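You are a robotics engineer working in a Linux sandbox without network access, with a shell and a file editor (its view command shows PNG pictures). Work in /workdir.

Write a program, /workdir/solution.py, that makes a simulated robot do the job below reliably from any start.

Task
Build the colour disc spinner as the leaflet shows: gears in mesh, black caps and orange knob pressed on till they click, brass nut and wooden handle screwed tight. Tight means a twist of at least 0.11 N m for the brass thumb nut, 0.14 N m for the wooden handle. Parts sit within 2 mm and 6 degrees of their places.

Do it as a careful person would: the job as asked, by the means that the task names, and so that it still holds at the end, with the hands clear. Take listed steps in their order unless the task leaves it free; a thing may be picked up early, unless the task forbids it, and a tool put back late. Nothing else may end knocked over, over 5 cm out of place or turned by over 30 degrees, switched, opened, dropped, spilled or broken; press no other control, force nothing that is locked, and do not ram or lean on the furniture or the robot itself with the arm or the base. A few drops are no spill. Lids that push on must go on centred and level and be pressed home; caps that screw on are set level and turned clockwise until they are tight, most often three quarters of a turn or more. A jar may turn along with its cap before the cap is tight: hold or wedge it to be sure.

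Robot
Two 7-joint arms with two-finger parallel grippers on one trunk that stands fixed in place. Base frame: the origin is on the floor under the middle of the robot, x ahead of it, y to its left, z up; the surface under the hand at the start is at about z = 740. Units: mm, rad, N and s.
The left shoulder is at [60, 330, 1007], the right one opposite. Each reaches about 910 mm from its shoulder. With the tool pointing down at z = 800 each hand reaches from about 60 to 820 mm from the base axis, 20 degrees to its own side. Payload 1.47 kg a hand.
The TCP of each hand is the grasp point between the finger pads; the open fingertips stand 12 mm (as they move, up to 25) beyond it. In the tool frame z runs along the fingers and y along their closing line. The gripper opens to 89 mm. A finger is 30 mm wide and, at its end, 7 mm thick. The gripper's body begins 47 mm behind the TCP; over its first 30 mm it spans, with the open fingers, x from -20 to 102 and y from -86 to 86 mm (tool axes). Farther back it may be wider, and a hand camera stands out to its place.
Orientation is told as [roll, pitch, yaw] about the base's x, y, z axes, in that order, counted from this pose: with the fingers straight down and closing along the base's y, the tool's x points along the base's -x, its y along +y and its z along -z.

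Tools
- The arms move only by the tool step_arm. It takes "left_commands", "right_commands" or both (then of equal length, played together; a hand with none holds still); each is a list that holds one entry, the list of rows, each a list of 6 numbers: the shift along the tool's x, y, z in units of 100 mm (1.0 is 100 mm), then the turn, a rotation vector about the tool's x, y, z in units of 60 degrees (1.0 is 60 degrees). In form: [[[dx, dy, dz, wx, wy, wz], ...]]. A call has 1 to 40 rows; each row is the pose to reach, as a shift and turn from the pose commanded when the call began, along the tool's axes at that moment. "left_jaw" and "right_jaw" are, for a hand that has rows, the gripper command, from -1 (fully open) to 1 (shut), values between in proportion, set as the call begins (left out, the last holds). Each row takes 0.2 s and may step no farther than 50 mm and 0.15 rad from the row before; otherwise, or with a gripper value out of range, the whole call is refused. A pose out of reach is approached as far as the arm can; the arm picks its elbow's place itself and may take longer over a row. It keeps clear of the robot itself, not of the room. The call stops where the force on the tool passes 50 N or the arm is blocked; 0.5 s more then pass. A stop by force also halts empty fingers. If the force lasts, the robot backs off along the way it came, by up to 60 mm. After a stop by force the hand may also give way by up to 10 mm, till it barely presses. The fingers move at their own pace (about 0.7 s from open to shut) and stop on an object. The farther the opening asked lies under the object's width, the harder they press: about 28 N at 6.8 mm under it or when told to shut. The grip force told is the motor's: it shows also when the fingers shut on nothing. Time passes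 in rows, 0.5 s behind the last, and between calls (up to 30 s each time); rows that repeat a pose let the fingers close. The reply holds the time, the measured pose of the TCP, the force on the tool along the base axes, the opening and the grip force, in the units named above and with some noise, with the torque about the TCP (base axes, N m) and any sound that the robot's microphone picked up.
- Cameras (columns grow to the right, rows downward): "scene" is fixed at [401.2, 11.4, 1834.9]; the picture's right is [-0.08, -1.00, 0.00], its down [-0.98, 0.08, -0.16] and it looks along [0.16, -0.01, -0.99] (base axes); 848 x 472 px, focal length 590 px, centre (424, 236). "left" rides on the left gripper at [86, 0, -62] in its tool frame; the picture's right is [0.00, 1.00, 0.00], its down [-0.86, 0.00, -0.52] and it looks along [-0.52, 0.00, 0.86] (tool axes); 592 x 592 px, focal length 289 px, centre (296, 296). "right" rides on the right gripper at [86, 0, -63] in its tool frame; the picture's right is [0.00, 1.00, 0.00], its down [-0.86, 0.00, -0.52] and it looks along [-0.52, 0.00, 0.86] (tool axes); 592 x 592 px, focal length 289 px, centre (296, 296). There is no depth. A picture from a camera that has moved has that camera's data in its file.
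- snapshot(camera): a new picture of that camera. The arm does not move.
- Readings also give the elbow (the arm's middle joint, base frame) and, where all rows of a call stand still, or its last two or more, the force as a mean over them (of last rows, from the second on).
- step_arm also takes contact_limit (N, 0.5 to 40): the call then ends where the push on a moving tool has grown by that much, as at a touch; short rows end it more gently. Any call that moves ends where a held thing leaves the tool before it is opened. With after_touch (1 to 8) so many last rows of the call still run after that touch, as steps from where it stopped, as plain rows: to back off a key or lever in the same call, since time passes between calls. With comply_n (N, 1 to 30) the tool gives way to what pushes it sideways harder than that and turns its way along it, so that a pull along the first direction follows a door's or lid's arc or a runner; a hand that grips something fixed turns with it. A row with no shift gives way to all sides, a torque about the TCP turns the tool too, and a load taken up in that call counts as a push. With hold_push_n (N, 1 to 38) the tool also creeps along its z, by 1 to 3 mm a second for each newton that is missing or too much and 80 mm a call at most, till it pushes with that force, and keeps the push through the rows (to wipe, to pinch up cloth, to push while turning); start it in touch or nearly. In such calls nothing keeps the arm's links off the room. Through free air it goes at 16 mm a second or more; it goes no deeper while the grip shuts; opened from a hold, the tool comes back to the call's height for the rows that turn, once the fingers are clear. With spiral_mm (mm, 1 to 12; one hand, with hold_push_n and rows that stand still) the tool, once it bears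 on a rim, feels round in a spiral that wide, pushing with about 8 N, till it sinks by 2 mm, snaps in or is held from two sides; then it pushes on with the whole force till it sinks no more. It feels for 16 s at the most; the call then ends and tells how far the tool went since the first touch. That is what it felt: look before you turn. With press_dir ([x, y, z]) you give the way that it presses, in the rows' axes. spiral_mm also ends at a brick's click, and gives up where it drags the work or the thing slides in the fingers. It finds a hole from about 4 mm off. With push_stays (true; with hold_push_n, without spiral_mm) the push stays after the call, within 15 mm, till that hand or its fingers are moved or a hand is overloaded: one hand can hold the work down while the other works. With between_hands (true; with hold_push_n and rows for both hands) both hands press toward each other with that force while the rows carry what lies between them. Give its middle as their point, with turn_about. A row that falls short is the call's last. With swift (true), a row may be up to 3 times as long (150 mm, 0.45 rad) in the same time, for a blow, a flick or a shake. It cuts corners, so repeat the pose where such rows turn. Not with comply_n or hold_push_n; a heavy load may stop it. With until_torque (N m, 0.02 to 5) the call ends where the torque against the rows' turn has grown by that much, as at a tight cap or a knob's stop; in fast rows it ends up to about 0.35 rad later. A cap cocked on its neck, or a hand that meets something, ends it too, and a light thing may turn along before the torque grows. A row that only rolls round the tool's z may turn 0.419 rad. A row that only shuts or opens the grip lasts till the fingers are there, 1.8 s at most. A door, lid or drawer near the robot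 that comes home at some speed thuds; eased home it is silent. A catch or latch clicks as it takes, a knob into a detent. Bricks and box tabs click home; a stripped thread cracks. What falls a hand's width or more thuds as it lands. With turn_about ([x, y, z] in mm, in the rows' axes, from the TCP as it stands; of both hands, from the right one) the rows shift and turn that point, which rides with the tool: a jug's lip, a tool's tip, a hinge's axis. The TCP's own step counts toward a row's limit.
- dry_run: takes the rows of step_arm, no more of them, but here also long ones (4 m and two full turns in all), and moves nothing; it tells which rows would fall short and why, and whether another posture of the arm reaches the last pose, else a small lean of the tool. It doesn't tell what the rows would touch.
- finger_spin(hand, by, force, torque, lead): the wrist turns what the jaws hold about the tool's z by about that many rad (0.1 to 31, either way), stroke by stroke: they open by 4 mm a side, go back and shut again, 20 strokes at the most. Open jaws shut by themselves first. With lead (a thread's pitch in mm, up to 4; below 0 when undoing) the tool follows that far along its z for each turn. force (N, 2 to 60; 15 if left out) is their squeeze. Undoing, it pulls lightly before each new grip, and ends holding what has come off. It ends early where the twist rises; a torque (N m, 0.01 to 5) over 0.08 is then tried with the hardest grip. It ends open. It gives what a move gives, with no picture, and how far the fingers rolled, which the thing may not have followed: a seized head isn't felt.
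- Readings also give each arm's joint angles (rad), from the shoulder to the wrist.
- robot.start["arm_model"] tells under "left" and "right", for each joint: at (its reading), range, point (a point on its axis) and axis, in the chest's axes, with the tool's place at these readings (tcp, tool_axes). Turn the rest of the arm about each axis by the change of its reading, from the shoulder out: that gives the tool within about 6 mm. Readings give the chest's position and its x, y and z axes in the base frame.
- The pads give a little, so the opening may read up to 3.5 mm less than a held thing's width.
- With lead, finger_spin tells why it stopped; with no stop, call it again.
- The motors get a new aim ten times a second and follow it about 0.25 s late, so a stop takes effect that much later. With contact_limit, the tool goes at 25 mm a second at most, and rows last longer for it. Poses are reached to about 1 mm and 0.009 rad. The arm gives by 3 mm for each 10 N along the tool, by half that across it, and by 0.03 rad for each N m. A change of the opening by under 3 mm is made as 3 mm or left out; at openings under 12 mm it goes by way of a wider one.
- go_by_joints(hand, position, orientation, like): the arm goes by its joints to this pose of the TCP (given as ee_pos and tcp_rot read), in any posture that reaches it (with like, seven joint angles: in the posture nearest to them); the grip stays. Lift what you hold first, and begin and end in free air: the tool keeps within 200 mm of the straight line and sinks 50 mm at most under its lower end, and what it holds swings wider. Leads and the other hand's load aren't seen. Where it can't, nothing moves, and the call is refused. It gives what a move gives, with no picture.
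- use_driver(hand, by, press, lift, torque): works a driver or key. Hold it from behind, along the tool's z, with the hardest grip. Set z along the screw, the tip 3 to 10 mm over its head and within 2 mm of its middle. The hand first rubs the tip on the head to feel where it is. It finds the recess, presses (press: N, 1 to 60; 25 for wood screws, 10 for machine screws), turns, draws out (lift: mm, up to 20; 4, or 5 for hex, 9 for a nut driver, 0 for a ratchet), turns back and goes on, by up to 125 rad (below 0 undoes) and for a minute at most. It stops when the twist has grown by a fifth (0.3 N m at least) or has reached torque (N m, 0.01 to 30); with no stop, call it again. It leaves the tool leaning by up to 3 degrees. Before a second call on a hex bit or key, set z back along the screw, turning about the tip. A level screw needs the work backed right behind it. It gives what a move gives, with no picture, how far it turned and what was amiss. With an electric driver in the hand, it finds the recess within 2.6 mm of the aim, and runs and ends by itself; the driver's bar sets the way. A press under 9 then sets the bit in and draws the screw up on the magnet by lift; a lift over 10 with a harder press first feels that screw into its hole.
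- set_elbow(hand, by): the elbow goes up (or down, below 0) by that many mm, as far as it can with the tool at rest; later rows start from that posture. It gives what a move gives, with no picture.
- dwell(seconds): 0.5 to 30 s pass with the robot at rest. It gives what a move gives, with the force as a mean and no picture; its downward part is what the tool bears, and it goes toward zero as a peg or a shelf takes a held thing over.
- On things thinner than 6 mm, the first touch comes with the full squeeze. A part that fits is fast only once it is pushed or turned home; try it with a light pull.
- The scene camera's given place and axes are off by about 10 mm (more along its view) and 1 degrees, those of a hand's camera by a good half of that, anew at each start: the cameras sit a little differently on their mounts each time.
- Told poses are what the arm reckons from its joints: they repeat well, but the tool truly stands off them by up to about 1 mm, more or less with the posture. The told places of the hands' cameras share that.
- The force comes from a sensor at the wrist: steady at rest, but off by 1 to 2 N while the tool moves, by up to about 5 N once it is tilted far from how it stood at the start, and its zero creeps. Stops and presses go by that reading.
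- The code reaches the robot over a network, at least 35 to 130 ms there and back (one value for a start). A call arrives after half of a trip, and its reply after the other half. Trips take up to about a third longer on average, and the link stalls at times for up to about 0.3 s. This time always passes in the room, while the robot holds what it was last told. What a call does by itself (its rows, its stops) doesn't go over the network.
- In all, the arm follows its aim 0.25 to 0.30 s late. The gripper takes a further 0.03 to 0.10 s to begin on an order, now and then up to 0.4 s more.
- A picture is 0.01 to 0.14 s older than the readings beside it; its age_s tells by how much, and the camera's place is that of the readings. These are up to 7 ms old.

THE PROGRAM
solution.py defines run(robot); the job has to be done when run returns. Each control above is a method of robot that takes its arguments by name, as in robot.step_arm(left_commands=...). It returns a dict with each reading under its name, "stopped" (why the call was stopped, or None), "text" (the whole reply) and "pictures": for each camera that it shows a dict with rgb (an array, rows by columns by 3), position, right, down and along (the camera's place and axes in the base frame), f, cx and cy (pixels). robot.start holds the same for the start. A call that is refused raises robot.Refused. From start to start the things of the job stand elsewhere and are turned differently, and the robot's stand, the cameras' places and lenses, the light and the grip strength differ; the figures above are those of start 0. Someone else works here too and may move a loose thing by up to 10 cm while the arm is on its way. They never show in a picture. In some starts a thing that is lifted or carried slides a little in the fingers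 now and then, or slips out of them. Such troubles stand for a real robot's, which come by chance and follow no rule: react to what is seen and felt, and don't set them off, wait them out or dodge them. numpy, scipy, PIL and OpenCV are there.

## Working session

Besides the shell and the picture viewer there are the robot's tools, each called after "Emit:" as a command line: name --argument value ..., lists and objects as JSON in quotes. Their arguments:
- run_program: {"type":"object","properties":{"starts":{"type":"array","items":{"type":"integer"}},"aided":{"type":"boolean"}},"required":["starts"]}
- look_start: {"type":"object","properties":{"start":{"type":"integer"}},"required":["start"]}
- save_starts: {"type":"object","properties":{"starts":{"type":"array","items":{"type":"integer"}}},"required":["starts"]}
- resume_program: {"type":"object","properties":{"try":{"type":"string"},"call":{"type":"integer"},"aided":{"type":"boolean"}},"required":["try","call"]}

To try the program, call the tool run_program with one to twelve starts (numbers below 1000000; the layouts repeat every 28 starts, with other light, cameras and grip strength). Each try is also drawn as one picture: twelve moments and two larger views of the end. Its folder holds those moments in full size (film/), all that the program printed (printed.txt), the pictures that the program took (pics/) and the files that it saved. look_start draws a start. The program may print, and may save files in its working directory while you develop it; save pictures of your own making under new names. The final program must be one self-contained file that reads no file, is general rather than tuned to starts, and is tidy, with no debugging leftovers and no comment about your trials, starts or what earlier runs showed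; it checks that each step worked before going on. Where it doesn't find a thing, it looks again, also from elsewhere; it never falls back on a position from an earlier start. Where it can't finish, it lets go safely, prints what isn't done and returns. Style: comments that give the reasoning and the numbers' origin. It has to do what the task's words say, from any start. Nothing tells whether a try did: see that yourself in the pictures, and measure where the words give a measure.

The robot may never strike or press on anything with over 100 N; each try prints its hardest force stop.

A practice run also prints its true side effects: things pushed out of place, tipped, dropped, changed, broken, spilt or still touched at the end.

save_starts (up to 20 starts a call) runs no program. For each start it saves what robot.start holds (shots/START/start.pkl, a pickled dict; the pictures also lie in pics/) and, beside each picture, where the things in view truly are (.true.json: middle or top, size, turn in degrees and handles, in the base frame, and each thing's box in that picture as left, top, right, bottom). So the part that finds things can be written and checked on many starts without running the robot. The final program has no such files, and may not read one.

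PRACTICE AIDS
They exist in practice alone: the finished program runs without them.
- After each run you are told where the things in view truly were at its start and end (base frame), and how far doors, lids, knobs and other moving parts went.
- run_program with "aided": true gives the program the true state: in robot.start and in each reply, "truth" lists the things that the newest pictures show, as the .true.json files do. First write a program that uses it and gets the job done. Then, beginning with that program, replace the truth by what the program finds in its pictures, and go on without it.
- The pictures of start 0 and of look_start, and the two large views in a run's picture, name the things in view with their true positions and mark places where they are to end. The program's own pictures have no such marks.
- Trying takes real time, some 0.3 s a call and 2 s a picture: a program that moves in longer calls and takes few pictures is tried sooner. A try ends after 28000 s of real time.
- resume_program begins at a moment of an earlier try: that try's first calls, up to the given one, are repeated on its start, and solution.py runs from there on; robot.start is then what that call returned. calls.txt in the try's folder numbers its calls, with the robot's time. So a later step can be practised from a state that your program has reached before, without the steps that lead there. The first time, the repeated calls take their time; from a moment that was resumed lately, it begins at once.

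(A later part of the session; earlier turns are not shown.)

```bash
cd /workdir && cat src/70_bench.py src/40_find.py
```

```text
# ---------------------------------------------------------------------------------------------
# The table: looking it over and moving above it
# ---------------------------------------------------------------------------------------------

# Where the left hand stands to photograph its half of the table (x, y, yaw in degrees). The right
# hand mirrors that but for the first place, where the wall is too near. From 280 mm up, every
# part is then seen from two or more sides.
SURVEY = [(545, 620, 180), (515, 420, 180), (675, 400, 180), (675, 140, 170), (517, 130, 160),
          (570, -10, 150), (375, 180, 180)]
FURNITURE = [BOARD, BOARD, TRAY, LEAFLET, SHIRT]
CRUISE = 90.0                    # no loose part stands taller: the pinion on a board reaches 78 mm


class Bench:
    """The two hands, and what is known of the things on the table. One hand works at a time."""

    def __init__(self, robot):
        self.link = Link(robot)
        self.hands = Hand(self.link, "left"), Hand(self.link, "right")
        self.things, self.base, self.refuted, self.surveys = [], None, [], 0
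        self.stale = True        # whether something may be where it isn't known to be

    @property
    def mounted(self):
        return [t for t in self.things if t.mounted]

    def loose(self, kind):
        return [t for t in self.things if t.kind is kind and not t.mounted]

    def besides(self, thing):
        return [t for t in self.things if t is not thing]

    def hands_for(self, spot):
        """The hands that can work at a spot, the nearer one first."""
        hands = sorted(self.hands, key=lambda hand: -hand.side * spot[1])
        return hands if abs(spot[1]) < 180 else hands[:1]

    @staticmethod
    def cloud(hand, gap=None):
        """The hand with what it carries, at its present opening and at gap."""
        gaps = {round(g) for g in (hand.gap, gap) if g is not None}
        load = part_cloud(hand.part.kind, hand.hold.grip) if hand.part else []
        return [patch for g in gaps for patch in hand_cloud(g)] + load

    def travel(self, hand, goal, gap=None, floor=CRUISE):
        if hand.side * hand.reading("elbow")[1] > 520:      # the arm is 80 mm thick there
            hand.use("set_elbow", by=150)
        poses = route(hand, goal, self.cloud(hand, gap), self.things, floor)
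        if not poses:
            raise NoWay(f"the {hand.name} hand finds no free way to {goal.p.round()}")
        if stopped := hand.follow(poses, gap):
            self.stale = True
            raise Trouble(f"the {hand.name} hand was stopped on its way: {stopped}")

    def park(self, hand):
        rest = Pose([400, 450 * hand.side, 1000], attitude(150 * DEG * hand.side))
        if norm(hand.aim.p - rest.p) > 10:
            self.travel(hand, rest)
            if hand.twist > 0.3:
                hand.untwist()

    def fly(self, hand, goal, gap=None, floor=CRUISE):
        """Takes a hand to a pose through free air, once the other one is out of the way."""
        self.park(self.hands[hand is self.hands[0]])
        if hand.twist > 1 and not hand.part:
            self.park(hand)
        self.travel(hand, goal, gap, floor)

    def rise(self, hand, height):
        """Straight up, till the hand and what it carries are this high over the table."""
        lack = height - lowest(hand.aim, self.cloud(hand))
        return hand.shift(lack * UP, step=15) if lack > 1 else None

    def survey(self, sought=None):
        """Photographs the whole table and finds anew all that isn't mounted yet. Each further
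        survey looks from other places. For the kind that is sought, a poor match is worth a close
        look too."""
        nudge = [vec(0, 0, 0), vec(-25, 55, -25), vec(-10, -55, -25)][self.surveys % 3]
        views = []
        for hand in self.hands:
            shots = []
            for x, y, yaw in SURVEY[hand.side < 0:]:
                with suppress(NoWay):
                    self.fly(hand, Pose((vec(x, y, 930) + nudge) * (1, hand.side, 1),
                                        attitude(yaw * DEG * hand.side, -22 * DEG)), WIDE)
                    shots.append(hand.shoot())
            if hand.mount is MOUNT:
                narrow = []
                for _ in range(2):
                    hand.shift(vec(20, 60 * hand.side, 20), 24)
                    hand.set_gap(24)
                    narrow.append(hand.shoot())
                hand.mount = calibrate([shots, narrow])
                hand.gains = white_balance([picture for picture, _, _ in shots])
            views += [View(*shot, hand.mount, hand.gains) for shot in shots]
        self.surveys += 1
        if not (self.base and self.refit_base(views, reach=9)):
            self.find_base(views)
        known = [self.base] + self.mounted
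        self.things = known + find_flat_things(FURNITURE, views, known, self.things)
        wanted = list(KIT)
        for part in self.mounted:
            wanted.remove(part.kind)
        self.things += find_parts(wanted, views, self.things, self.refuted)
        if sought and not self.loose(sought):
            self.things += find_parts([sought], views, self.things, self.refuted, 0.15)
        self.stale = False

    def find_base(self, views):
        found = find_flat_things([BASE], views, [])
        if not found:
            raise Trouble("the base is nowhere to be seen")
        if self.base is None:
            self.base = found[0]
        elif self.mounted:       # parts hide the axles that tell its ends apart
            turned = wrap(found[0].pose.yaw - self.base.pose.yaw, np.pi)
            self.put_base(Pose(found[0].pose.p, turn(UP * turned) @ self.base.pose.R))
        else:
            self.put_base(found[0].pose)

    def put_base(self, pose):
        change = pose @ self.base.pose.inverse()
        for thing in [self.base] + self.mounted:
            thing.pose = change @ thing.pose

    def refit_base(self, views, others=(), reach=3):
        """Fits the base, with all that is on it, to new pictures; tells whether it is still there.
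        Its height may give a little, because the tool's told place is off by up to 1 mm."""
        group = Group([(t.kind.shape, self.base.pose.inverse() @ t.pose)
                       for t in [self.base] + self.mounted])
        pose = Pose(at_height(self.base.pose.p, TABLE), turn(UP * self.base.pose.yaw))
        starts = [pose.turned(UP * a) for a in np.arange(-reach, reach + 1, 1.5) / 150]
        pose = search(group, starts, grid((reach, reach, 0), 1), views, 1, others)[0]
        result = fit(group, pose, views, [3, 3, 0.4, 1e-4, 1e-4, 0.05], others=others,
                     slack=0.5 if len(views) > 1 else 0.1)
        if result.score > 0.25:
            self.put_base(result.pose)
        return result.score > 0.25

    def look_at(self, hand, spot, size, yaw):
        """A close picture of something that reaches size mm from a spot, with the hand's yaw as
        near to this one as the arm and the things around allow."""
        around, cloud = near(self.things, spot), hand_cloud(round(WIDE))
        # Some 45 mm beyond the open fingertips, a small part is in full view and 155 mm away.
        offset = vec(14, 0, -58) * max(1, 0.8 + size / 70)
        options = [(abs(aside) + abs(lean) + 60 * scale, aside, lean, scale)
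                   for aside in range(-165, 181, 15) for lean in (0, -15, -30, 15)
                   for scale in (1, 1.35, 1.8)]
        for _, aside, lean, scale in sorted(options):
            R = attitude(yaw + aside * DEG, lean * DEG)
            pose = Pose(spot + R @ offset * scale, R)
            if hand.reaches(pose) and clearance(pose, cloud, around, 15) >= 15:
                with suppress(NoWay):
                    self.fly(hand, pose, WIDE)
                    return hand.look()
                self.park(hand)
        raise NoWay(f"the {hand.name} hand can't get a close look at {spot.round()}")

    def refute(self, part, why):
        self.things.remove(part)
        self.refuted.append(part)
        self.stale = True
        raise Trouble(why)

    def inspect(self, hand, part):
        """Looks at a loose part from two sides, and from both ends if it lies, as only one of them
        may have a hole. If it isn't there, it is forgotten."""
        kind, spot = part.kind, part.middle
        if abs(part.pose.axis[2]) < 0.7:
            yaws = bearing(part.pose.axis) + vec(0, np.pi)
        else:
            yaws = hand.azimuth(spot) + vec(125, 235) * DEG
        now = swing_and_yaw(hand.aim.R)[1]
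        try:
            views = [self.look_at(hand, spot, max(kind.height / 2, kind.footprint[0]), yaw)
                     for yaw in sorted(yaws, key=lambda yaw: abs(wrap(yaw - now)))]
        except NoWay as trouble:
            return self.refute(part, trouble)
        others = self.besides(part)
        for thing in near(others, spot, 45):          # a grasp may have only a few mm to spare
            if thing.kind in (BOARD, TRAY):
                thing.pose = settle(thing.kind, thing.pose, views, 2.5).pose
        alike = (CAP, GREY, WHITE)
        seen = max((locate(k, spot, views, others) for k in (alike if kind in alike else [kind])),
                   key=lambda t: t.score)
        # Close up, a bare place scores 0.2 at most, the wooden handle on the table 0.35 at least.
        if seen.kind is not kind or seen.score < 0.28:
            return self.refute(part, f"it isn't at {spot.round()}")
        part.pose = untwin(kind, seen.pose, views, in_front(others, spot))
        part.score, part.propped = seen.score, seen.propped


# ---------------------------------------------------------------------------------------------
# Finding things
# ---------------------------------------------------------------------------------------------

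class Plan:
    """The pictures redrawn from straight above, on the level plane at height z."""

    def __init__(self, views, middle, spans, step):
        x, y = (np.arange(-s, s + step, step) for s in spans)
        self.points = middle + np.stack(np.meshgrid(x, y, 0), -1)[:, :, 0]
        self.step, self.layers, self.edges = step, [], np.zeros((len(y), len(x), 8), np.float32)
        self.cover = np.full((len(y), len(x)), 0.2, np.float32)
        for view in views:
            pixels = np.float32(view.project(self.points))
            seen = view.sample(pixels, view.open_pixels)
            if seen.any():
                left, top, width, height = cv2.boundingRect(np.uint8(seen > 0))
                window = np.s_[top:top + height, left:left + width]
                pixels, seen = pixels[window].copy(), seen[window].copy()
                self.layers.append((view, window, pixels, seen))
                self.cover[window] += seen
                self.edges[window] += edge_maps(view.sample(pixels)) * cv2.erode(seen, None)[..., None]
        self.edges /= self.cover[..., None]
        # The grey floor looks like the tray or the leaflet, so leave out what doesn't lie between
        # the table's wood and the blue cloth.
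        top = cv2.erode(np.uint8(self.tint([WOOD, BLUE]) > 0.4), np.ones((5, 5), np.uint8))
        self.on_table = np.zeros_like(top)
        if top.any():
            cv2.fillConvexPoly(self.on_table, cv2.convexHull(cv2.findNonZero(top)), 1)

    def tint(self, colours):
        total = np.zeros_like(self.cover)
        for view, window, pixels, seen in self.layers:
            total[window] += view.sample(pixels, view.tint(colours)) * seen
        return total / self.cover

    def spots(self, kind, count):
        """The likeliest places and yaws for a kind: its colour fills the footprint and ends
        there, and edges run along the footprint's rim."""
        tint = self.tint(kind.colours) * self.on_table
        a, b, corner = kind.footprint
        reach = int((np.hypot(a, b) + 8) / self.step) + 2
        cells = grid((reach, reach, 0), 1).reshape(2 * reach + 1, -1, 3) * self.step
        turns = 1 if a == corner else int(np.pi * np.hypot(a, b) / (2.5 * self.step))
        best, yaws = np.full(tint.shape, -np.inf), np.zeros(tint.shape)
        core = Box(vec(corner - a, corner - b, -1e3), vec(a - corner, b - corner, 1e3))
        for yaw in np.arange(turns) * np.pi / turns:
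            d = core.distance(cells @ turn(UP * yaw)) - corner
            inside, outside, rim = d < -1, (d > 2) & (d < 10), np.abs(d + 0.01) < self.step / 2
            score = cv2.filter2D(tint, -1, inside / inside.sum() - outside / outside.sum())
            channel = np.rint(np.arctan2(*np.gradient(d)) * 8 / np.pi) % 8
            for k in range(8):
                share = (rim & (channel == k)) / rim.sum()
                if share.sum() > 0.04:
                    score += cv2.filter2D(self.edges[..., k], -1, share)
            best, yaws = np.maximum(best, score), np.where(score > best, yaw, yaws)
        peaks = (best == ndimage.maximum_filter(best, int(2 * b / self.step) | 1)) & (self.on_table > 0)
        order = np.argsort(-best[peaks])[:count]
        return list(zip(self.points[peaks][order], yaws[peaks][order]))


class Thing:
    """Something on the table or on the base, where it was last seen."""

    def __init__(self, kind, pose, score=1.0, propped=False):
        self.kind, self.pose, self.score, self.propped = kind, pose, score, propped
        self.mounted = False

    @property
    def middle(self):
        return self.pose @ self.kind.middle

    def distance(self, points):
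        return self.kind.shape.distance(self.pose.local(points))

    def outside(self, spot):
        """How far a spot lies outside the thing as seen from above; below 0 inside it."""
        if self.kind.grip_width or self.kind is LEAFLET:
            return self.distance(at_height(spot, TABLE) + np.arange(0, 40, 1.5)[:, None] * UP).min()
        return (np.abs(self.pose.local(spot)[:2]) - self.kind.footprint[:2]).max()


def in_front(things, centre, reach=150):
    """(shape, pose) of the things near enough to a place to hide a part there."""
    return [(t.kind.shape, t.pose) for t in things if t.distance(centre) < reach]


def find_flat(kind, plan, views, others, before):
    """Finds a large thing that stands flat on the table, or None. It is first sought among the
    things that were found before, as new pictures may show less of it."""
    def free(spot):
        return all(t.distance(at_height(spot, TABLE + 5)) > 20 for t in others)

    for old in before:
        if old.kind is kind and free(old.pose.p):
            thing = settle(kind, old.pose, views, 10)
            if thing.score > 0.75 * old.score:        # one that has moved keeps half of its edges
                return thing
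    for spot, yaw in plan.spots(kind, 6):
        if free(spot) and (kind is not LEAFLET or abs(np.sin(yaw)) > 0.7):  # it faces the robot
            quarters = range(0, 4, 1 if kind is BOARD else 2)       # its outline leaves these open
            poses = [Pose(at_height(spot, TABLE), turn(UP * (yaw + k * np.pi / 2))) for k in quarters]
            return max((settle(kind, p @ LEAFLET_FACE if kind is LEAFLET else p, views, 10)
                        for p in poses), key=lambda t: t.score)
    return None


def settle(kind, pose, views, reach, others=()):
    """Fits a thing that can only slide and turn on the table, up to reach mm off this pose."""
    starts = [pose.turned(UP * a) for a in np.arange(-reach, reach + 1, 2.5) / 200]
    pose = search(kind.shape, starts, grid((reach, reach, 0), 1.5), views, 1, others)[0]
    result = fit(kind.shape, pose, views, [3, 3, 0.01, 1e-4, 1e-4, 0.05], others=others,
                 slack=0.5 if len(views) > 1 else 0.1)
    return Thing(kind, result.pose, result.score)


def tilted_poses(kind, tilt, along=None):
    """Axes with this tilt, so closely spaced that one of them is within about 2 mm of any other.
    along: the heading of the part's axis, either way, if that is known."""
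    size = max(kind.height / 2, kind.footprint[0])
    count = max(1, round(2 * np.pi * np.sin(tilt) * size / 4))
    spins = np.linspace(0, kind.period, 4 if kind is DISC else 3, False) if kind.period else [0]
    return [turn(heading(azimuth + np.pi / 2) * tilt) @ turn(UP * spin)
            for azimuth in np.arange(count) * 2 * np.pi / count for spin in spins
            if along is None or count == 1 or abs(wrap(azimuth - along, np.pi)) < 20 * DEG]


def refine(kind, pose, views, others, propped):
    """Fits a loose part that is within about 3 mm of this pose. On a flat top it can only slide,
    turn and roll."""
    roll = 0.15 if pose.tilt > 1 else 0.015
    spread = [3, 3, 3, 0.15, 0.15, 0.15] if propped else [3, 3, 0.4, roll, 0.015, 0.15]
    zoom = 280 / min(norm(v.camera.p - pose.p) for v in views)      # pixels a mm
    result = fit(kind.shape, pose, views, spread, (3 * zoom, 2 * zoom, 2, 1.5, 1), others=others, pivot=kind.middle,
                 frame=turn(UP * bearing(pose.axis)), slack=0.5 if len(views) > 1 else 0.1)
    edges = (result.score + result.weakest) / 2
    fill = paint(kind.shape, result.pose, np.zeros((1, 3)), views, kind.colours, others)[0]
    return Thing(kind, result.pose, (edges + fill) / 2 - 0.03 * propped, propped)


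def crank_streak(pose, views, others):
    """How much of the crank pin shows, for the red gear at this pose. The steel mirrors the red,
    so it is only a streak on the even face: rows of points across it differ from their ends, by
    0.15 or more in the logarithm. Only rows that have that face behind them count."""
    sideways, total, count = np.linspace(-1, 1, 9)[:, None], 0.0, 5.0
    for view in views:
        eye, axis = pose.local(view.camera.p), vec(CRANK, 0, 0) + np.arange(7.5, 24)[:, None] * UP
        points = (axis[:, None] + 4.6 * sideways * unit(np.cross(UP, axis[0] - eye))).reshape(-1, 3)
        behind = norm(flat(eye + (points - eye) * (8 - eye[2]) / (points[:, 2:] - eye[2])))
        ok = (behind > 13) & (behind < 40.5) & ~RED.shape.drums[0].hides(eye, points, -1.5)
        ok &= view.sees(pose @ points)
        for shape, place in others:
            ok &= ~shape.hides(place.local(view.camera.p), place.local(pose @ points))
        rows = np.log(view.sample(view.project(pose @ points)) + 20).reshape(len(axis), 9, 3)
        rows = rows[ok.reshape(-1, 9).all(1)]
        even = (rows[:, :1] * (1 - sideways) + rows[:, -1:] * (1 + sideways)) / 2
        streak = norm(rows - even)[:, 2:-2].max(1) - norm(rows[:, 0] - rows[:, -1]) / 2
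        total, count = total + np.clip(streak / 0.4, 0, 1).sum(), count + len(rows)
    return total / count


def find_crank(pose, views, others):
    """Of the 30 turns of the red gear that fit its teeth, the one that also fits its crank pin.
    None if the pin isn't to be seen."""
    poses = [pose.turned(pose.axis * k * RED.period) for k in range(30)]
    streaks = [crank_streak(p, views, others) for p in poses]
    likely = [(streak + fit(CRANK_PIN, p, views, np.ones(6), (), others=others).score, k)
              for k, (p, streak) in enumerate(zip(poses, streaks)) if streak > 0.25]
    return poses[max(likely)[1]] if likely else None


def untwin(kind, pose, views, others):
    """Of the turns of a gear that fit its teeth, the one that also fits the rest of it. Where the
    pictures don't tell, it stays as it is."""
    if kind is RED:
        return find_crank(pose, views, others) or pose
    pitch, count = TWINS.get(kind, (0, 1))
    poses = [pose.turned(pose.axis * k * pitch) for k in range(count)]
    scores = [fit(kind.shape, p, views, np.ones(6), (), others=others).score for p in poses]
    return poses[np.argmax(scores)] if max(scores) > scores[0] + 0.005 else pose


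def locate(kind, spot, views, things, along=None):
    """The best pose of a loose part near a spot, of all the ways in which it can lie there."""
    views = sorted((v for v in views if v.sees(spot[None], -5)[0]),
                   key=lambda v: norm(v.camera.p - spot))[:4]
    if not views:
        return Thing(kind, Pose(spot), 0.0)
    size = max(kind.height / 2, kind.footprint[0])
    others, shifts = in_front(things, spot, size + 30), grid([18 if kind.height > 25 else 10] * 2 + [0], 2)
    tops = [t for t in things if t.kind in (BOARD, BASE, SHIRT) and t.outside(spot) < 15]
    levels = [t.pose.p[2] + t.kind.height for t in tops] + [TABLE] * all(
        t.kind is SHIRT or t.outside(spot) > -15 for t in tops)
    ways = [(tilt, level, False) for tilt in kind.tilts for level in levels]
    if any(abs(t.outside(spot)) < size + 5 for t in things):
        ways += [(tilt, min(levels) + rise, True) for tilt in kind.props for rise in (0, 5)]
    found = []
    for tilt, level, propped in ways:
        starts = [Pose(at_height(spot - R @ kind.middle, level - (kind.shape.hull @ R[2]).min()), R)
                  for R in tilted_poses(kind, tilt * DEG, along)]
        for pose in search(kind.shape, starts, shifts, views, 2, others, kind.colours):
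            part = refine(kind, pose, views, others, propped)
            # It can neither stick in another thing nor hang in the air beside its support.
            sunk = -min([0] + [t.distance(part.pose @ kind.shape.hull).min() for t in things
                               if t.kind is not SHIRT and t.distance(spot) < 2 * size])
            afloat = level > TABLE + 6 and min(t.outside(part.middle) for t in tops) > 2
            part.score -= 0.04 * max(sunk - 2, 0) + 0.2 * afloat
            found.append(part)
    return max(found, key=lambda t: t.score)


def find_parts(kinds, views, things, refuted, least=0.36):
    """Seeks loose parts of these kinds all over the table, leaving out what is already known.
    Parts score from 0.4 up, look-alikes under that. refuted: finds that a close look didn't bear
    out; they come last."""
    plan, found = Plan(views, vec(560, 0, TABLE + 18), (360, 700), 2), []
    for kind in dict.fromkeys(kinds):
        known, tried = things + found, []
        spots = [(spot, yaw) for spot, yaw in plan.spots(kind, 60)
                 if all(t.outside(spot) > 1 for t in known if t.kind not in (BOARD, SHIRT, BASE))]
        for spot, yaw in spots[:8 + len(refuted)]:
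            part = locate(kind, spot, views, known, yaw if kind is HANDLE else None)
            part.score -= sum(0.15 for t in refuted
                              if t.kind is kind and norm(t.middle - part.middle) < 15)
            twins = [t for t in tried if norm(t.middle - part.middle) < 12]
            if all(t.score < part.score for t in twins):
                tried = [t for t in tried if t not in twins] + [part]
            if sum(t.score > 0.52 for t in tried) >= kinds.count(kind):
                break
        tried.sort(key=lambda t: -t.score)
        found += [t for t in tried[:kinds.count(kind)] if t.score > least]
    return found


def find_flat_things(kinds, views, known, before=()):
    """The base and the other large things on the table, as far as the pictures show them."""
    high, low = (Plan(views, vec(600, 0, TABLE + z), (400, 840), 4) for z in (20, 2))
    things = []
    for kind in kinds:
        plan = low if kind in (LEAFLET, SHIRT) else high
        thing = find_flat(kind, plan, views, known + things, before)
        if thing and thing.score > (0.15 if kind is SHIRT else 0.3):    # the shirt's edges are soft
            things.append(thing)
    return things
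```

```bash
cd /workdir && cat src/35_kit.py src/30_shapes.py; cat dev/data.py
```

```text
class Kind:
    """A kind of thing. Sizes were measured in close pictures; radii are as they appear there,
    about 0.15 mm under the true ones.
    colours:   the ranges that its paint shows (see likeness).
    footprint: half length, half width and corner radius of its outline from above.
    grip:      width of the section that the pads take, and from where to where it runs along z.
    period:    the turn about z after which it fits its place again; 0 if it is round.
    tilts:     the tilts (degrees) at which it rests on a flat top.
    props:     more tilts that it may have where an edge props it up."""

    def __init__(self, name, shape, height, colours, footprint, grip=(0, 0, 0), period=0.0,
                 tilts=(0,), props=(), bore=0.0):
        self.name, self.shape, self.height, self.middle = name, shape, height, UP * height / 2
        self.colours, self.footprint, self.period, self.tilts = colours, footprint, period, tilts
        self.props, (self.grip_width, self.grip_from, self.grip_to) = props, grip
        self.bore = bore              # radius of a hole that is open at the underside alone


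NEUTRAL, WOOD, BLUE = (None, (0, 9)), ((18, 50), (0.38, 1)), ((205, 240), (0.2, 1))


def tube(name, height, colour):
    creases = [circle(r, z) for r in (9.87, 5.0) for z in (0, height)]
    return Kind(name, Shape([Drum(9.87, 0, height)], creases), height, [colour], (10, 10, 10),
                (20, 0, height), tilts=(0, 90), props=(30, 60))


def plug(name, r, height, bevel, bore, colour, footprint):
    """A round part with a hole below and a bevelled top."""
    creases = [circle(r, 0), circle(bore, 0), circle(r - bevel, height)]
    shape = Shape([Drum(r, 0, height - bevel)], creases, [Drum(r - bevel, 1, height)],
                  circle(r, height - bevel))
    return Kind(name, shape, height, [colour], footprint, (round(2 * r), 0, height - bevel),
                tilts=(0, 90, 180), props=(40, 70, 110, 140), bore=bore)


def slab(name, x, y, height, colours, corner=0.0, blocks=()):
    shape = Shape([], [rectangle(x, y, height, 6)], [Box(vec(-x, -y, 0), vec(x, y, height - 0.3)), *blocks])
    return Kind(name, shape, height, colours, (x, y, corner))


# The gears have module 3: a tooth's flank runs from 3.75 mm inside the pitch circle (1.5 mm of
# radius a tooth) to 2.5 mm outside it. The 12-tooth wheels have a gap on their x axis.
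SMALL_FLANK = [(14.15, 1.9), (18, 1.9), (20.5, 0.7)]
CRANK = 32.0                     # the crank pin stands this far out on the red gear's x axis
WHITE = tube("short white spacer", 10, (None, (0.75, 9)))
GREY = tube("tall grey spacer", 20, (None, (0, 1.1)))
CAP = plug("black cap", 8.8, 14, 1.5, 3.05, (None, (0, 0.6)), (9, 9, 9))
KNOB = plug("orange knob", 7.85, 30, 1.8, 3.1, ((22, 30), (0.64, 1)), (15, 8, 2))
NUT = plug("brass nut", 12.8, 15, 2.0, 3.0, ((39, 52), (0.6, 1)), (13, 13, 13))
HANDLE = plug("wooden handle", 12.86, 75, 5.8, 4.05, ((31, 36), (0.38, 0.55)), (37, 13.5, 4))
YELLOW = Kind("yellow double gear", Shape(
    [Drum(9.85, 20, 30)],
    [circle(9.85, 30), circle(4.95, 30), teeth(24, 8, [(32.2, 2.75), (36, 1.87), (38.5, 0.8)]),
     teeth(12, 20, SMALL_FLANK, np.pi / 12)],
    [Drum(36, 0, 8), Drum(18, 8, 20)]),
    30, [((39, 56), (0.65, 1))], (36, 36, 36), (20, 20, 30), np.pi / 6, props=(12, 24))
CRANK_PIN = Shape([Drum(2.9, 8, 21, CRANK)], [circle(2, 22, CRANK)])
RED = Kind("red crank gear", Shape(
    [Drum(11.85, 8, 20), *CRANK_PIN.drums],
    [circle(11.85, 20), circle(4.95, 20), teeth(30, 8, [(41.2, 2.65), (45, 1.8), (47.5, 0.7)])],
    [Drum(45, 0, 8)]),
    20, [((-6, 9), (0.45, 1))], (45, 45, 45), (24, 8, 20), np.pi / 15, props=(10, 20))
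GREEN = Kind("green pinion", Shape(
    [Drum(12.8, 8, 47.5)],
    [circle(12.8, 47.5), circle(5.1, 62), rectangle(7.87, 7.87, 62), circle(5.1, 0),
     teeth(12, 8, SMALL_FLANK, np.pi / 12), teeth(12, 0, SMALL_FLANK, np.pi / 12)],
    [Drum(18, 0, 8), Box(vec(-7.7, -7.7, 40), vec(7.7, 7.7, 61.8))]),
    62, [((95, 140), (0.35, 1))], (18, 18, 18), (26, 8, 47.5), np.pi / 6, (0, 100.5), (20, 75, 90, 115))
DISC = Kind("rainbow disc", Shape(
    [Drum(16, 3, 13.6)], [circle(16, 13.6), circle(53.9, 3), rectangle(8.27, 8.27, 13.6)],
    [Drum(55, 0, 3)]),
    14, [((90, 320), (0.3, 1))], (54, 54, 54), (32, 3, 13.6), np.pi / 2, props=(8, 16))

# A gear turned by a tooth looks the same but for its second wheel, its square or its crank pin:
# the turn from tooth to tooth, and how many of these it takes till all is the same again.
TWINS = {YELLOW: (np.pi / 12, 2), GREEN: (np.pi / 6, 3), RED: (np.pi / 15, 30)}

# In the order in which they are sought: a large part can hold a patch that passes for a small one.
KIT = [RED, DISC, YELLOW, GREEN, HANDLE, KNOB, NUT, CAP, CAP, GREY, WHITE, WHITE]

# The base's x runs from the stud to the long axle. Heights are over its underside.
PLATE = 22.0
STUD, AXLE1, AXLE2, AXLE3 = -122.0, -35.0, 28.0, 82.0
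SHOULDER = {AXLE1: 63.0, AXLE2: 63.0, AXLE3: 95.0}      # where 10 mm of steel narrows to 6 mm
TOP = {STUD: 35.0, AXLE1: 72.5, AXLE2: 72.5, AXLE3: 106.0}
BASE = Kind("base", Shape(
    [Drum(3.87, PLATE, TOP[STUD] - 1, STUD)]
    + [Drum(4.85, PLATE, z, x) for x, z in SHOULDER.items()]
    + [Drum(2.82, z, TOP[x] - 1.5, x) for x, z in SHOULDER.items()],
    [rectangle(144.3, 59.4, PLATE, 5)] + [circle(4.85, z, x) for x, z in SHOULDER.items()],
    [Box(vec(-143, -58, 0), vec(143, 58, PLATE - 0.5))]),
    PLATE, [BLUE], (145, 60, 0))

# What else stands on the table. The cloth in the tray rises to 61 mm. The leaflet is a 420 mm
# wide roof whose printed side leans back by 20 degrees; it is sought by the strip along its foot.
BOARD = slab("board", 115, 110, 16, [((36, 60), (0.15, 0.36))])
TRAY = slab("tray", 149, 99, 25, [NEUTRAL, BLUE], 12, [Box(vec(-135, -80, 25), vec(135, 80, 62))])
SHIRT = slab("shirt", 165, 109, 10, [((22, 34), (0.62, 1))])
LEAFLET = Kind("leaflet", Shape(
    [], [line((-210, 0, 0), (210, 0, 0), 6)] + [line((x, 0, 0), (x, 150, 0), 6) for x in (-210, 210)],
    [Box(vec(-210, 0, -0.3), vec(210, 282, -180))]), 0, [NEUTRAL], (210, 30, 0))
LEAFLET_FACE = Pose([0, -30, 0], turn(X * 70 * DEG))


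# ---------------------------------------------------------------------------------------------
# The kit's shapes, and fitting their edges to pictures
# ---------------------------------------------------------------------------------------------

def circle(r, z, x=0.0, spacing=1.6):
    """Points and tangents (rows of 6) along a level circle."""
    a = np.linspace(0, 2 * np.pi, int(np.clip(2 * np.pi * r / spacing, 20, 120)), endpoint=False)
    return np.c_[r * heading(a) + vec(x, 0, z), heading(a + np.pi / 2)]


def line(a, b, spacing=1.6):
    """Points and tangents along a straight edge, short of its corners."""
    a, b = np.array(a, float), np.array(b, float)
    count = max(1, int(norm(b - a) / spacing))
    t = (np.arange(count)[:, None] + 1) / (count + 1)
    return np.c_[a + (b - a) * t, np.tile(unit(b - a), (count, 1))]


def rectangle(x, y, z, spacing=1.6):
    corners = [(x, y, z), (-x, y, z), (-x, -y, z), (x, -y, z)]
    return np.vstack([line(corners[i - 1], corners[i], spacing) for i in range(4)])


def teeth(count, z, flank, phase=0.0):
    """The outline of a gear's face. flank: (radius, half width) from a tooth's root to its tip;
    one tooth points along x (plus phase)."""
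    root, half = flank[0]
    one = [line((r0, s * w0, z), (r1, s * w1, z), 1.3)
           for (r0, w0), (r1, w1) in zip(flank, flank[1:]) for s in (1, -1)]
    a = np.pi / count
    one.append(np.r_[np.hypot(root, half) * heading(a) + z * UP, heading(a + np.pi / 2)][None])
    one = np.vstack(one).reshape(-1, 2, 3)
    return np.vstack([(one @ turn(UP * (phase + 2 * a * k)).T).reshape(-1, 6)
                      for k in range(count)])


class Shape:
    """A rigid part in its own frame: z up as it sits in the spinner, the origin in the middle of
    its underside. drums give outlines that depend on the line of sight; blocks only hide; a
    rounded rim shows only where it is the outline, on the side away from the eye."""

    def __init__(self, drums, creases, blocks=(), rim=np.zeros((0, 6))):
        self.drums, self.creases, self.solids = drums, np.vstack(creases), [*drums, *blocks]
        self.rim = rim
        self.hull = np.vstack([self.creases] + [circle(d.r, z, d.x) for d in self.solids if isinstance(d, Drum)
                                                for z in (d.z0, d.z1)])[:, :3]

    def edges(self, pose, view, others=()):
        """The edge points and tangents, in the room, that this view shows. others: (shape, pose)
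        of things that may stand in front."""
        eye = pose.local(view.camera.p)
        rows = [self.creases, self.rim[(self.rim[:, :2] * (eye - self.rim[:, :3])[:, :2]).sum(1) < 0]]
        for d in self.drums:
            away = np.hypot(eye[0] - d.x, eye[1])
            if away > d.r:
                for s in (1, -1):
                    a = np.arctan2(eye[1], eye[0] - d.x) + s * np.arccos(d.r / away)
                    foot = d.r * heading(a) + vec(d.x, 0, 0)
                    rows.append(line(foot + d.z0 * UP, foot + d.z1 * UP,
                                     1.6 * norm(eye) / max(away, 0.2 * norm(eye))))
        rows = np.vstack(rows)
        rows = rows[~self.hides(eye, rows[:, :3])]
        points, tangents = pose @ rows[:, :3], rows[:, 3:] @ pose.R.T
        ok = view.sees(points)
        for shape, place in others:
            ok &= ~shape.hides(place.local(view.camera.p), place.local(points))
        return points[ok], tangents[ok]

    def hides(self, eye, points):
        return np.any([solid.hides(eye, points) for solid in self.solids], 0)

    def distance(self, points):
        return np.min([solid.distance(points) for solid in self.solids], 0)


class Group:
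    """Several shapes that are fitted as one. members: (shape, pose within the group)."""

    def __init__(self, members):
        self.members = members

    def edges(self, pose, view, others=()):
        placed = [(shape, pose @ place) for shape, place in self.members]
        edges = [shape.edges(place, view, [*placed[:i], *placed[i + 1:], *others])
                 for i, (shape, place) in enumerate(placed)]
        return tuple(np.vstack(rows) for rows in zip(*edges))


class Fit:
    """A fitted pose. score is the share of the shape's edges that the pictures bear out, weakest
    that share on its worst side: the corner of a board can pass for half of a part, no more."""

    def __init__(self, pose, spokes=np.zeros((0, 3)), quality=np.zeros(0)):
        self.pose, self.score = pose, quality.sum() / (len(quality) + 10)
        sides = unit(flat(spokes)) @ heading(np.arange(8) * np.pi / 4).T > 0.6
        self.weakest = ((quality @ sides + 5 * self.score) / (sides.sum(0) + 5)).min()


def fit(shape, pose, views, spread, reaches=(3, 2, 1.5, 1), slack=0.5, others=(), frame=np.eye(3),
        pivot=vec(0, 0, 0)):
    """Moves a shape till its edges lie on those in the pictures (robust Gauss-Newton).
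    spread: how far the pose may be off, as 3 shifts and 3 turns about the shape's point pivot,
    along the axes of frame. slack: by how many pixels each picture may be off as a whole."""
    stiffness = 1 / np.r_[spread, np.full(2 * len(views), slack)] ** 2
    x = np.zeros(len(stiffness))
    for reach in (*reaches, None):
        rows, offsets, strengths, spokes = [], [], [], []
        for i, view in enumerate(views):
            points, tangents = shape.edges(pose, view, others)
            if len(points) < 5:
                continue
            pixels, normals, slope = view.across(points, tangents)
            offset, strength = view.find_edges(pixels + x[6 + 2 * i:8 + 2 * i], normals, reach or 1.5)
            J = np.zeros((len(points), len(x)))
            J[:, :6] = np.c_[slope @ frame, np.cross(points - pose @ pivot, slope) @ frame]
            J[:, 6 + 2 * i:8 + 2 * i] = normals
            rows.append(J), offsets.append(offset), strengths.append(strength)
            spokes.append(points - pose @ pivot)
        if not rows:
            return Fit(pose)
        J, offset = np.vstack(rows), np.concatenate(offsets)
        clear = clearness(np.concatenate(strengths))
        if reach is None:
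            return Fit(pose, np.vstack(spokes), clear * np.exp(-(offset / 0.9) ** 2))
        d = np.zeros(len(x))
        for scale in (reach, reach / 2, reach / 3):
            # Neighbouring points err alike, so each counts as if it were good to a pixel only.
            w = clear / (1 + ((offset - J @ d) / scale) ** 2) ** 2
            d = np.linalg.solve(J.T @ (J * w[:, None]) + np.diag(stiffness),
                                J.T @ (w * offset) - stiffness * x)
        x += d
        pose = pose.turned(frame @ d[3:6], pose @ pivot).shifted(frame @ d[:3])


CELLS = grid((11, 11, 0), 1)[:, :2]


def paint(shape, pose, shifts, views, colours, others=()):
    """For each shift of a shape: how well these colours fill its outline, and end there."""
    low, high = shape.hull.min(0), shape.hull.max(0)
    middle, cell = pose @ ((low + high) / 2), (high - low).max() / 15
    total, count = np.zeros(len(shifts)), 0.1
    for view in views:
        eye = view.camera.p
        points = middle + cell * CELLS @ np.linalg.svd([middle - eye])[2][1:]
        inside = shape.hides(pose.local(eye), pose.local(2 * points - eye))
        near = cv2.dilate(np.uint8(inside).reshape(23, 23), np.ones((5, 5), np.uint8)).ravel() > 0
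        points, inside = points[near], inside[near]
        seen = view.sample(view.project(points), view.open_pixels) > 0.5
        for other, place in others:       # they hide a cell if they hide what is well in front of it
            seen &= ~other.hides(place.local(eye), place.local(points + unit(eye - points) * 6 * cell))
        if (seen & inside).any() and (seen & ~inside).any():
            points, inside, weight = points[seen], inside[seen], seen.mean()
            shares = np.where(inside, 1 / inside.sum(), -1 / (~inside).sum())
            total += weight * (view.tint(colours).take(view.indices(points, shifts)) @ shares)
            count += weight
    return total / count


def search(shape, starts, shifts, views, keep=3, others=(), colours=None):
    """Tries each start pose at each shift against the pictures' edge maps and, if given, the
    colours. Gives the keep best poses (one for each start at most), for fit to go on from."""
    found = []
    for pose in starts:
        score, count = np.zeros(len(shifts)), 10
        for view in views:
            points, tangents = shape.edges(pose, view, others)
            stride = len(points) // 90 + 1
            if len(points) >= 5:
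                score += view.edge_support(points[::stride], tangents[::stride], shifts)
                count += len(points[::stride])
        score /= count
        if colours:
            score += paint(shape, pose, shifts, views, colours, others)
        found.append((score.max(), pose.shifted(shifts[score.argmax()])))
    return [pose for _, pose in sorted(found, key=lambda f: -f[0])[:keep]]
import sys,os,pickle,glob,json,time
os.environ['OPENBLAS_NUM_THREADS']='1'
sys.path.insert(0,'/workdir/dev')
from full import *
np.set_printoptions(precision=2,suppress=True,linewidth=200)
def rundir(k): return glob.glob(f'/workdir/runs/00[678]_start{k}')[0]
def load(f): return pickle.load(open(f,'rb'))
def mk(p,mount,gains=1.0): 
    v=View(p,Pose(p['p'],p['R']),p['gap'],mount,gains); v.raw=p['rgb']; v.hand=p['hand']; v.truth=p.get('truth'); return v
_M='/workdir/tmp/mounts.pkl'
MOUNTS=load(_M) if os.path.exists(_M) else {}
def survey_pics(k,h): return [load(f'{rundir(k)}/s_{h}_{i}.pkl') for i in range(6)]
def survey(k):
    out=[]
    for h in('left','right'):
        ps=survey_pics(k,h)[1:];g=white_balance(ps);out+=[mk(p,MOUNTS[k,h],g) for p in ps]
    return out
def truth0(k): return json.load(open(f'/workdir/shots/{k}/pics/000_scene.true.json'))['things']
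def montage(ims,cols,out='/workdir/tmp/s.png'):
    h=max(m.shape[0] for m in ims);w=max(m.shape[1] for m in ims)
    W=np.zeros(((len(ims)+cols-1)//cols*h,cols*w,3),'u1')
    for i,m in enumerate(ims): W[i//cols*h:i//cols*h+m.shape[0],i%cols*w:i%cols*w+m.shape[1]]=m
    cv2.imwrite(out,W[:,:,::-1])
def crop(v,p,half,size,text=None,pts=None,gamma=1):
    u=v.project(np.array(p,float)); s=size/(2*half)
    A=np.array([[-s,0,size/2+s*u[0]],[0,-s,size/2+s*u[1]]])
    m=cv2.warpAffine(np.asarray(v.raw,'u1'),A,(size,size),flags=cv2.INTER_CUBIC)
    if gamma!=1: m=(255*(m/255.)**gamma).astype('u1')
    if pts is not None:
        for P,col in pts:
            for q in v.project(P)@A[:,:2].T+A[:,2]: cv2.circle(m,(int(round(q[0]*4)),int(round(q[1]*4))),3,col,-1,cv2.LINE_AA,2)
    if text: cv2.putText(m,text,(1,10),0,.38,(0,255,255),1)
    return m
def campose(j): return Pose(j['position'],Rotation.from_matrix(np.array([j['right'],j['down'],j['along']]).T).as_matrix())
def _nom(h):
    ps=survey_pics(0,h); M=[Pose(p['p'],p['R']).inverse()@campose(p) for p in ps]
    return Pose(np.mean([m.p for m in M],0),Rotation.from_matrix([m.R for m in M]).mean().as_matrix())
NOM={h:_nom(h) for h in('left','right')}
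def frompng(f,mount,gap):
    j=json.load(open(f[:-4]+'.json'));h='left' if 'left' in f else 'right';j['rgb']=cv2.imread(f)[:,:,::-1].copy()
    v=View(j,campose(j)@NOM[h].inverse(),gap,mount);v.raw=j['rgb'];v.hand=h;return v
def lastrun(k=None): return sorted(glob.glob('/workdir/runs/*_start'+('*' if k is None else str(k))))[-1]
KINDS={'white':WHITE,'grey':GREY,'cap':CAP,'knob':KNOB,'nut':NUT,'handle':HANDLE,'yellow':YELLOW,'red':RED,'green':GREEN,'rainbow':DISC,'base':BASE}
def kindof(name):
    if 'board' in name: return None
    for k,K in KINDS.items():
        if k in name.split(): return K
def truths(k):
    """truth per thing, last seen in survey"""
    return truth0(k)
TRUTH=load('/workdir/tmp/truths.pkl')
def tr(k,name): return [t for t in TRUTH[k] if name in t['name']]
def kindof(name):
    if 'board' in name: return BOARD
    if 'tray' in name: return TRAY
    if 'shirt' in name: return SHIRT
    if 'leaflet' in name: return LEAFLET
    for k,K in KINDS.items():
        if k in name.split(): return K
def tks(k,K): return [t for t in TRUTH[k] if kindof(t['name']) is K]
def pmap(f,ks):
    from multiprocessing import Pool
    cv2.setNumThreads(1)
    with Pool(2) as p:
        for s in p.imap(f,ks): 
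            if s: print(s,flush=True)
ALLK={K.name:K for K in(*KINDS.values(),BOARD,TRAY,SHIRT,LEAFLET)}
def furn(k): return [Thing(ALLK[n],Pose(p,R)) for n,p,R in load(f'/workdir/tmp/furn{k}.pkl')]
def err(k,t):
    q=min(tks(k,t.kind),key=lambda q:norm(t.middle-q['centre']))
    tl=t.pose.tilt/DEG;e=tl-q['tilt']
    if t.kind in(WHITE,GREY): e=min(tl,180-tl)-min(q['tilt'],180-q['tilt'])
    return norm(t.middle-q['centre']),e,q
def things(f): return [Thing(ALLK[n],Pose(p,R)) for n,p,R in load(f)]
def overlay(t,V,half,size,n=3,text=''):
    c=t.middle;vs=sorted([v for v in V if v.sees(c[None],-5)[0]],key=lambda v:norm(v.camera.p-c))[:n]
    return [crop(v,c,half,size,text,[(t.kind.shape.edges(t.pose,v)[0],(255,0,255))]) for v in (vs*n)[:n]]
class FakeLink:
    readings={f'{h}_{k}':v for h,s in(('left',1),('right',-1)) for k,v in dict(ee_pos=[330,450*s,1000],tcp_rot=[0,0,2.6*s],finger_gap=88.8).items()}
    readings.update({'left_joint angles':[0]*7,'right_joint angles':[0]*7})
FL,FR=Hand(FakeLink,'left'),Hand(FakeLink,'right')
def vload(run,n):
    d=load(f'/workdir/runs/{run}/v{n:03d}.pkl'); d['rgb']=cv2.imdecode(d['png'],1); return d
def vw(run,n,mount=None):
    d=vload(run,n); v=View(d,Pose(d['p'],d['R']),d['gap'],mount or Pose(*d['mount']),d['gains']); v.raw=d['rgb']; v.d=d; v.truth=d['truth']; v.hand=d['hand']; v.ctx=d['ctx']
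    v.things=[]
    for n_,p,R,m,pr in d['things']:
        t=Thing(ALLK[n_],Pose(p,R),1,pr); t.mounted=m; v.things.append(t)
    v.held=d['held'] and (ALLK[d['held'][0]],Pose(*d['held'][1:]))
    return v
def nviews(run): return len(glob.glob(f'/workdir/runs/{run}/v*.pkl'))
def runs(prefix): return sorted((os.path.basename(r) for r in glob.glob(f'/workdir/runs/{prefix}_start*')),key=lambda r:(r[:3],int(r.split('start')[1])))
def full(v,ts=None):
    m=v.raw.copy()
    for sh,P in ts if ts is not None else [(t.kind.shape,t.pose) for t in v.things]+([(v.held[0].shape,v.tool@v.held[1])] if v.held else []):
        if (v.camera.local(P.p))[2]<20: continue
        for q in v.project(sh.edges(P,v)[0]): cv2.circle(m,(int(round(q[0])),int(round(q[1]))),0,(255,0,255),-1)
    return m
```

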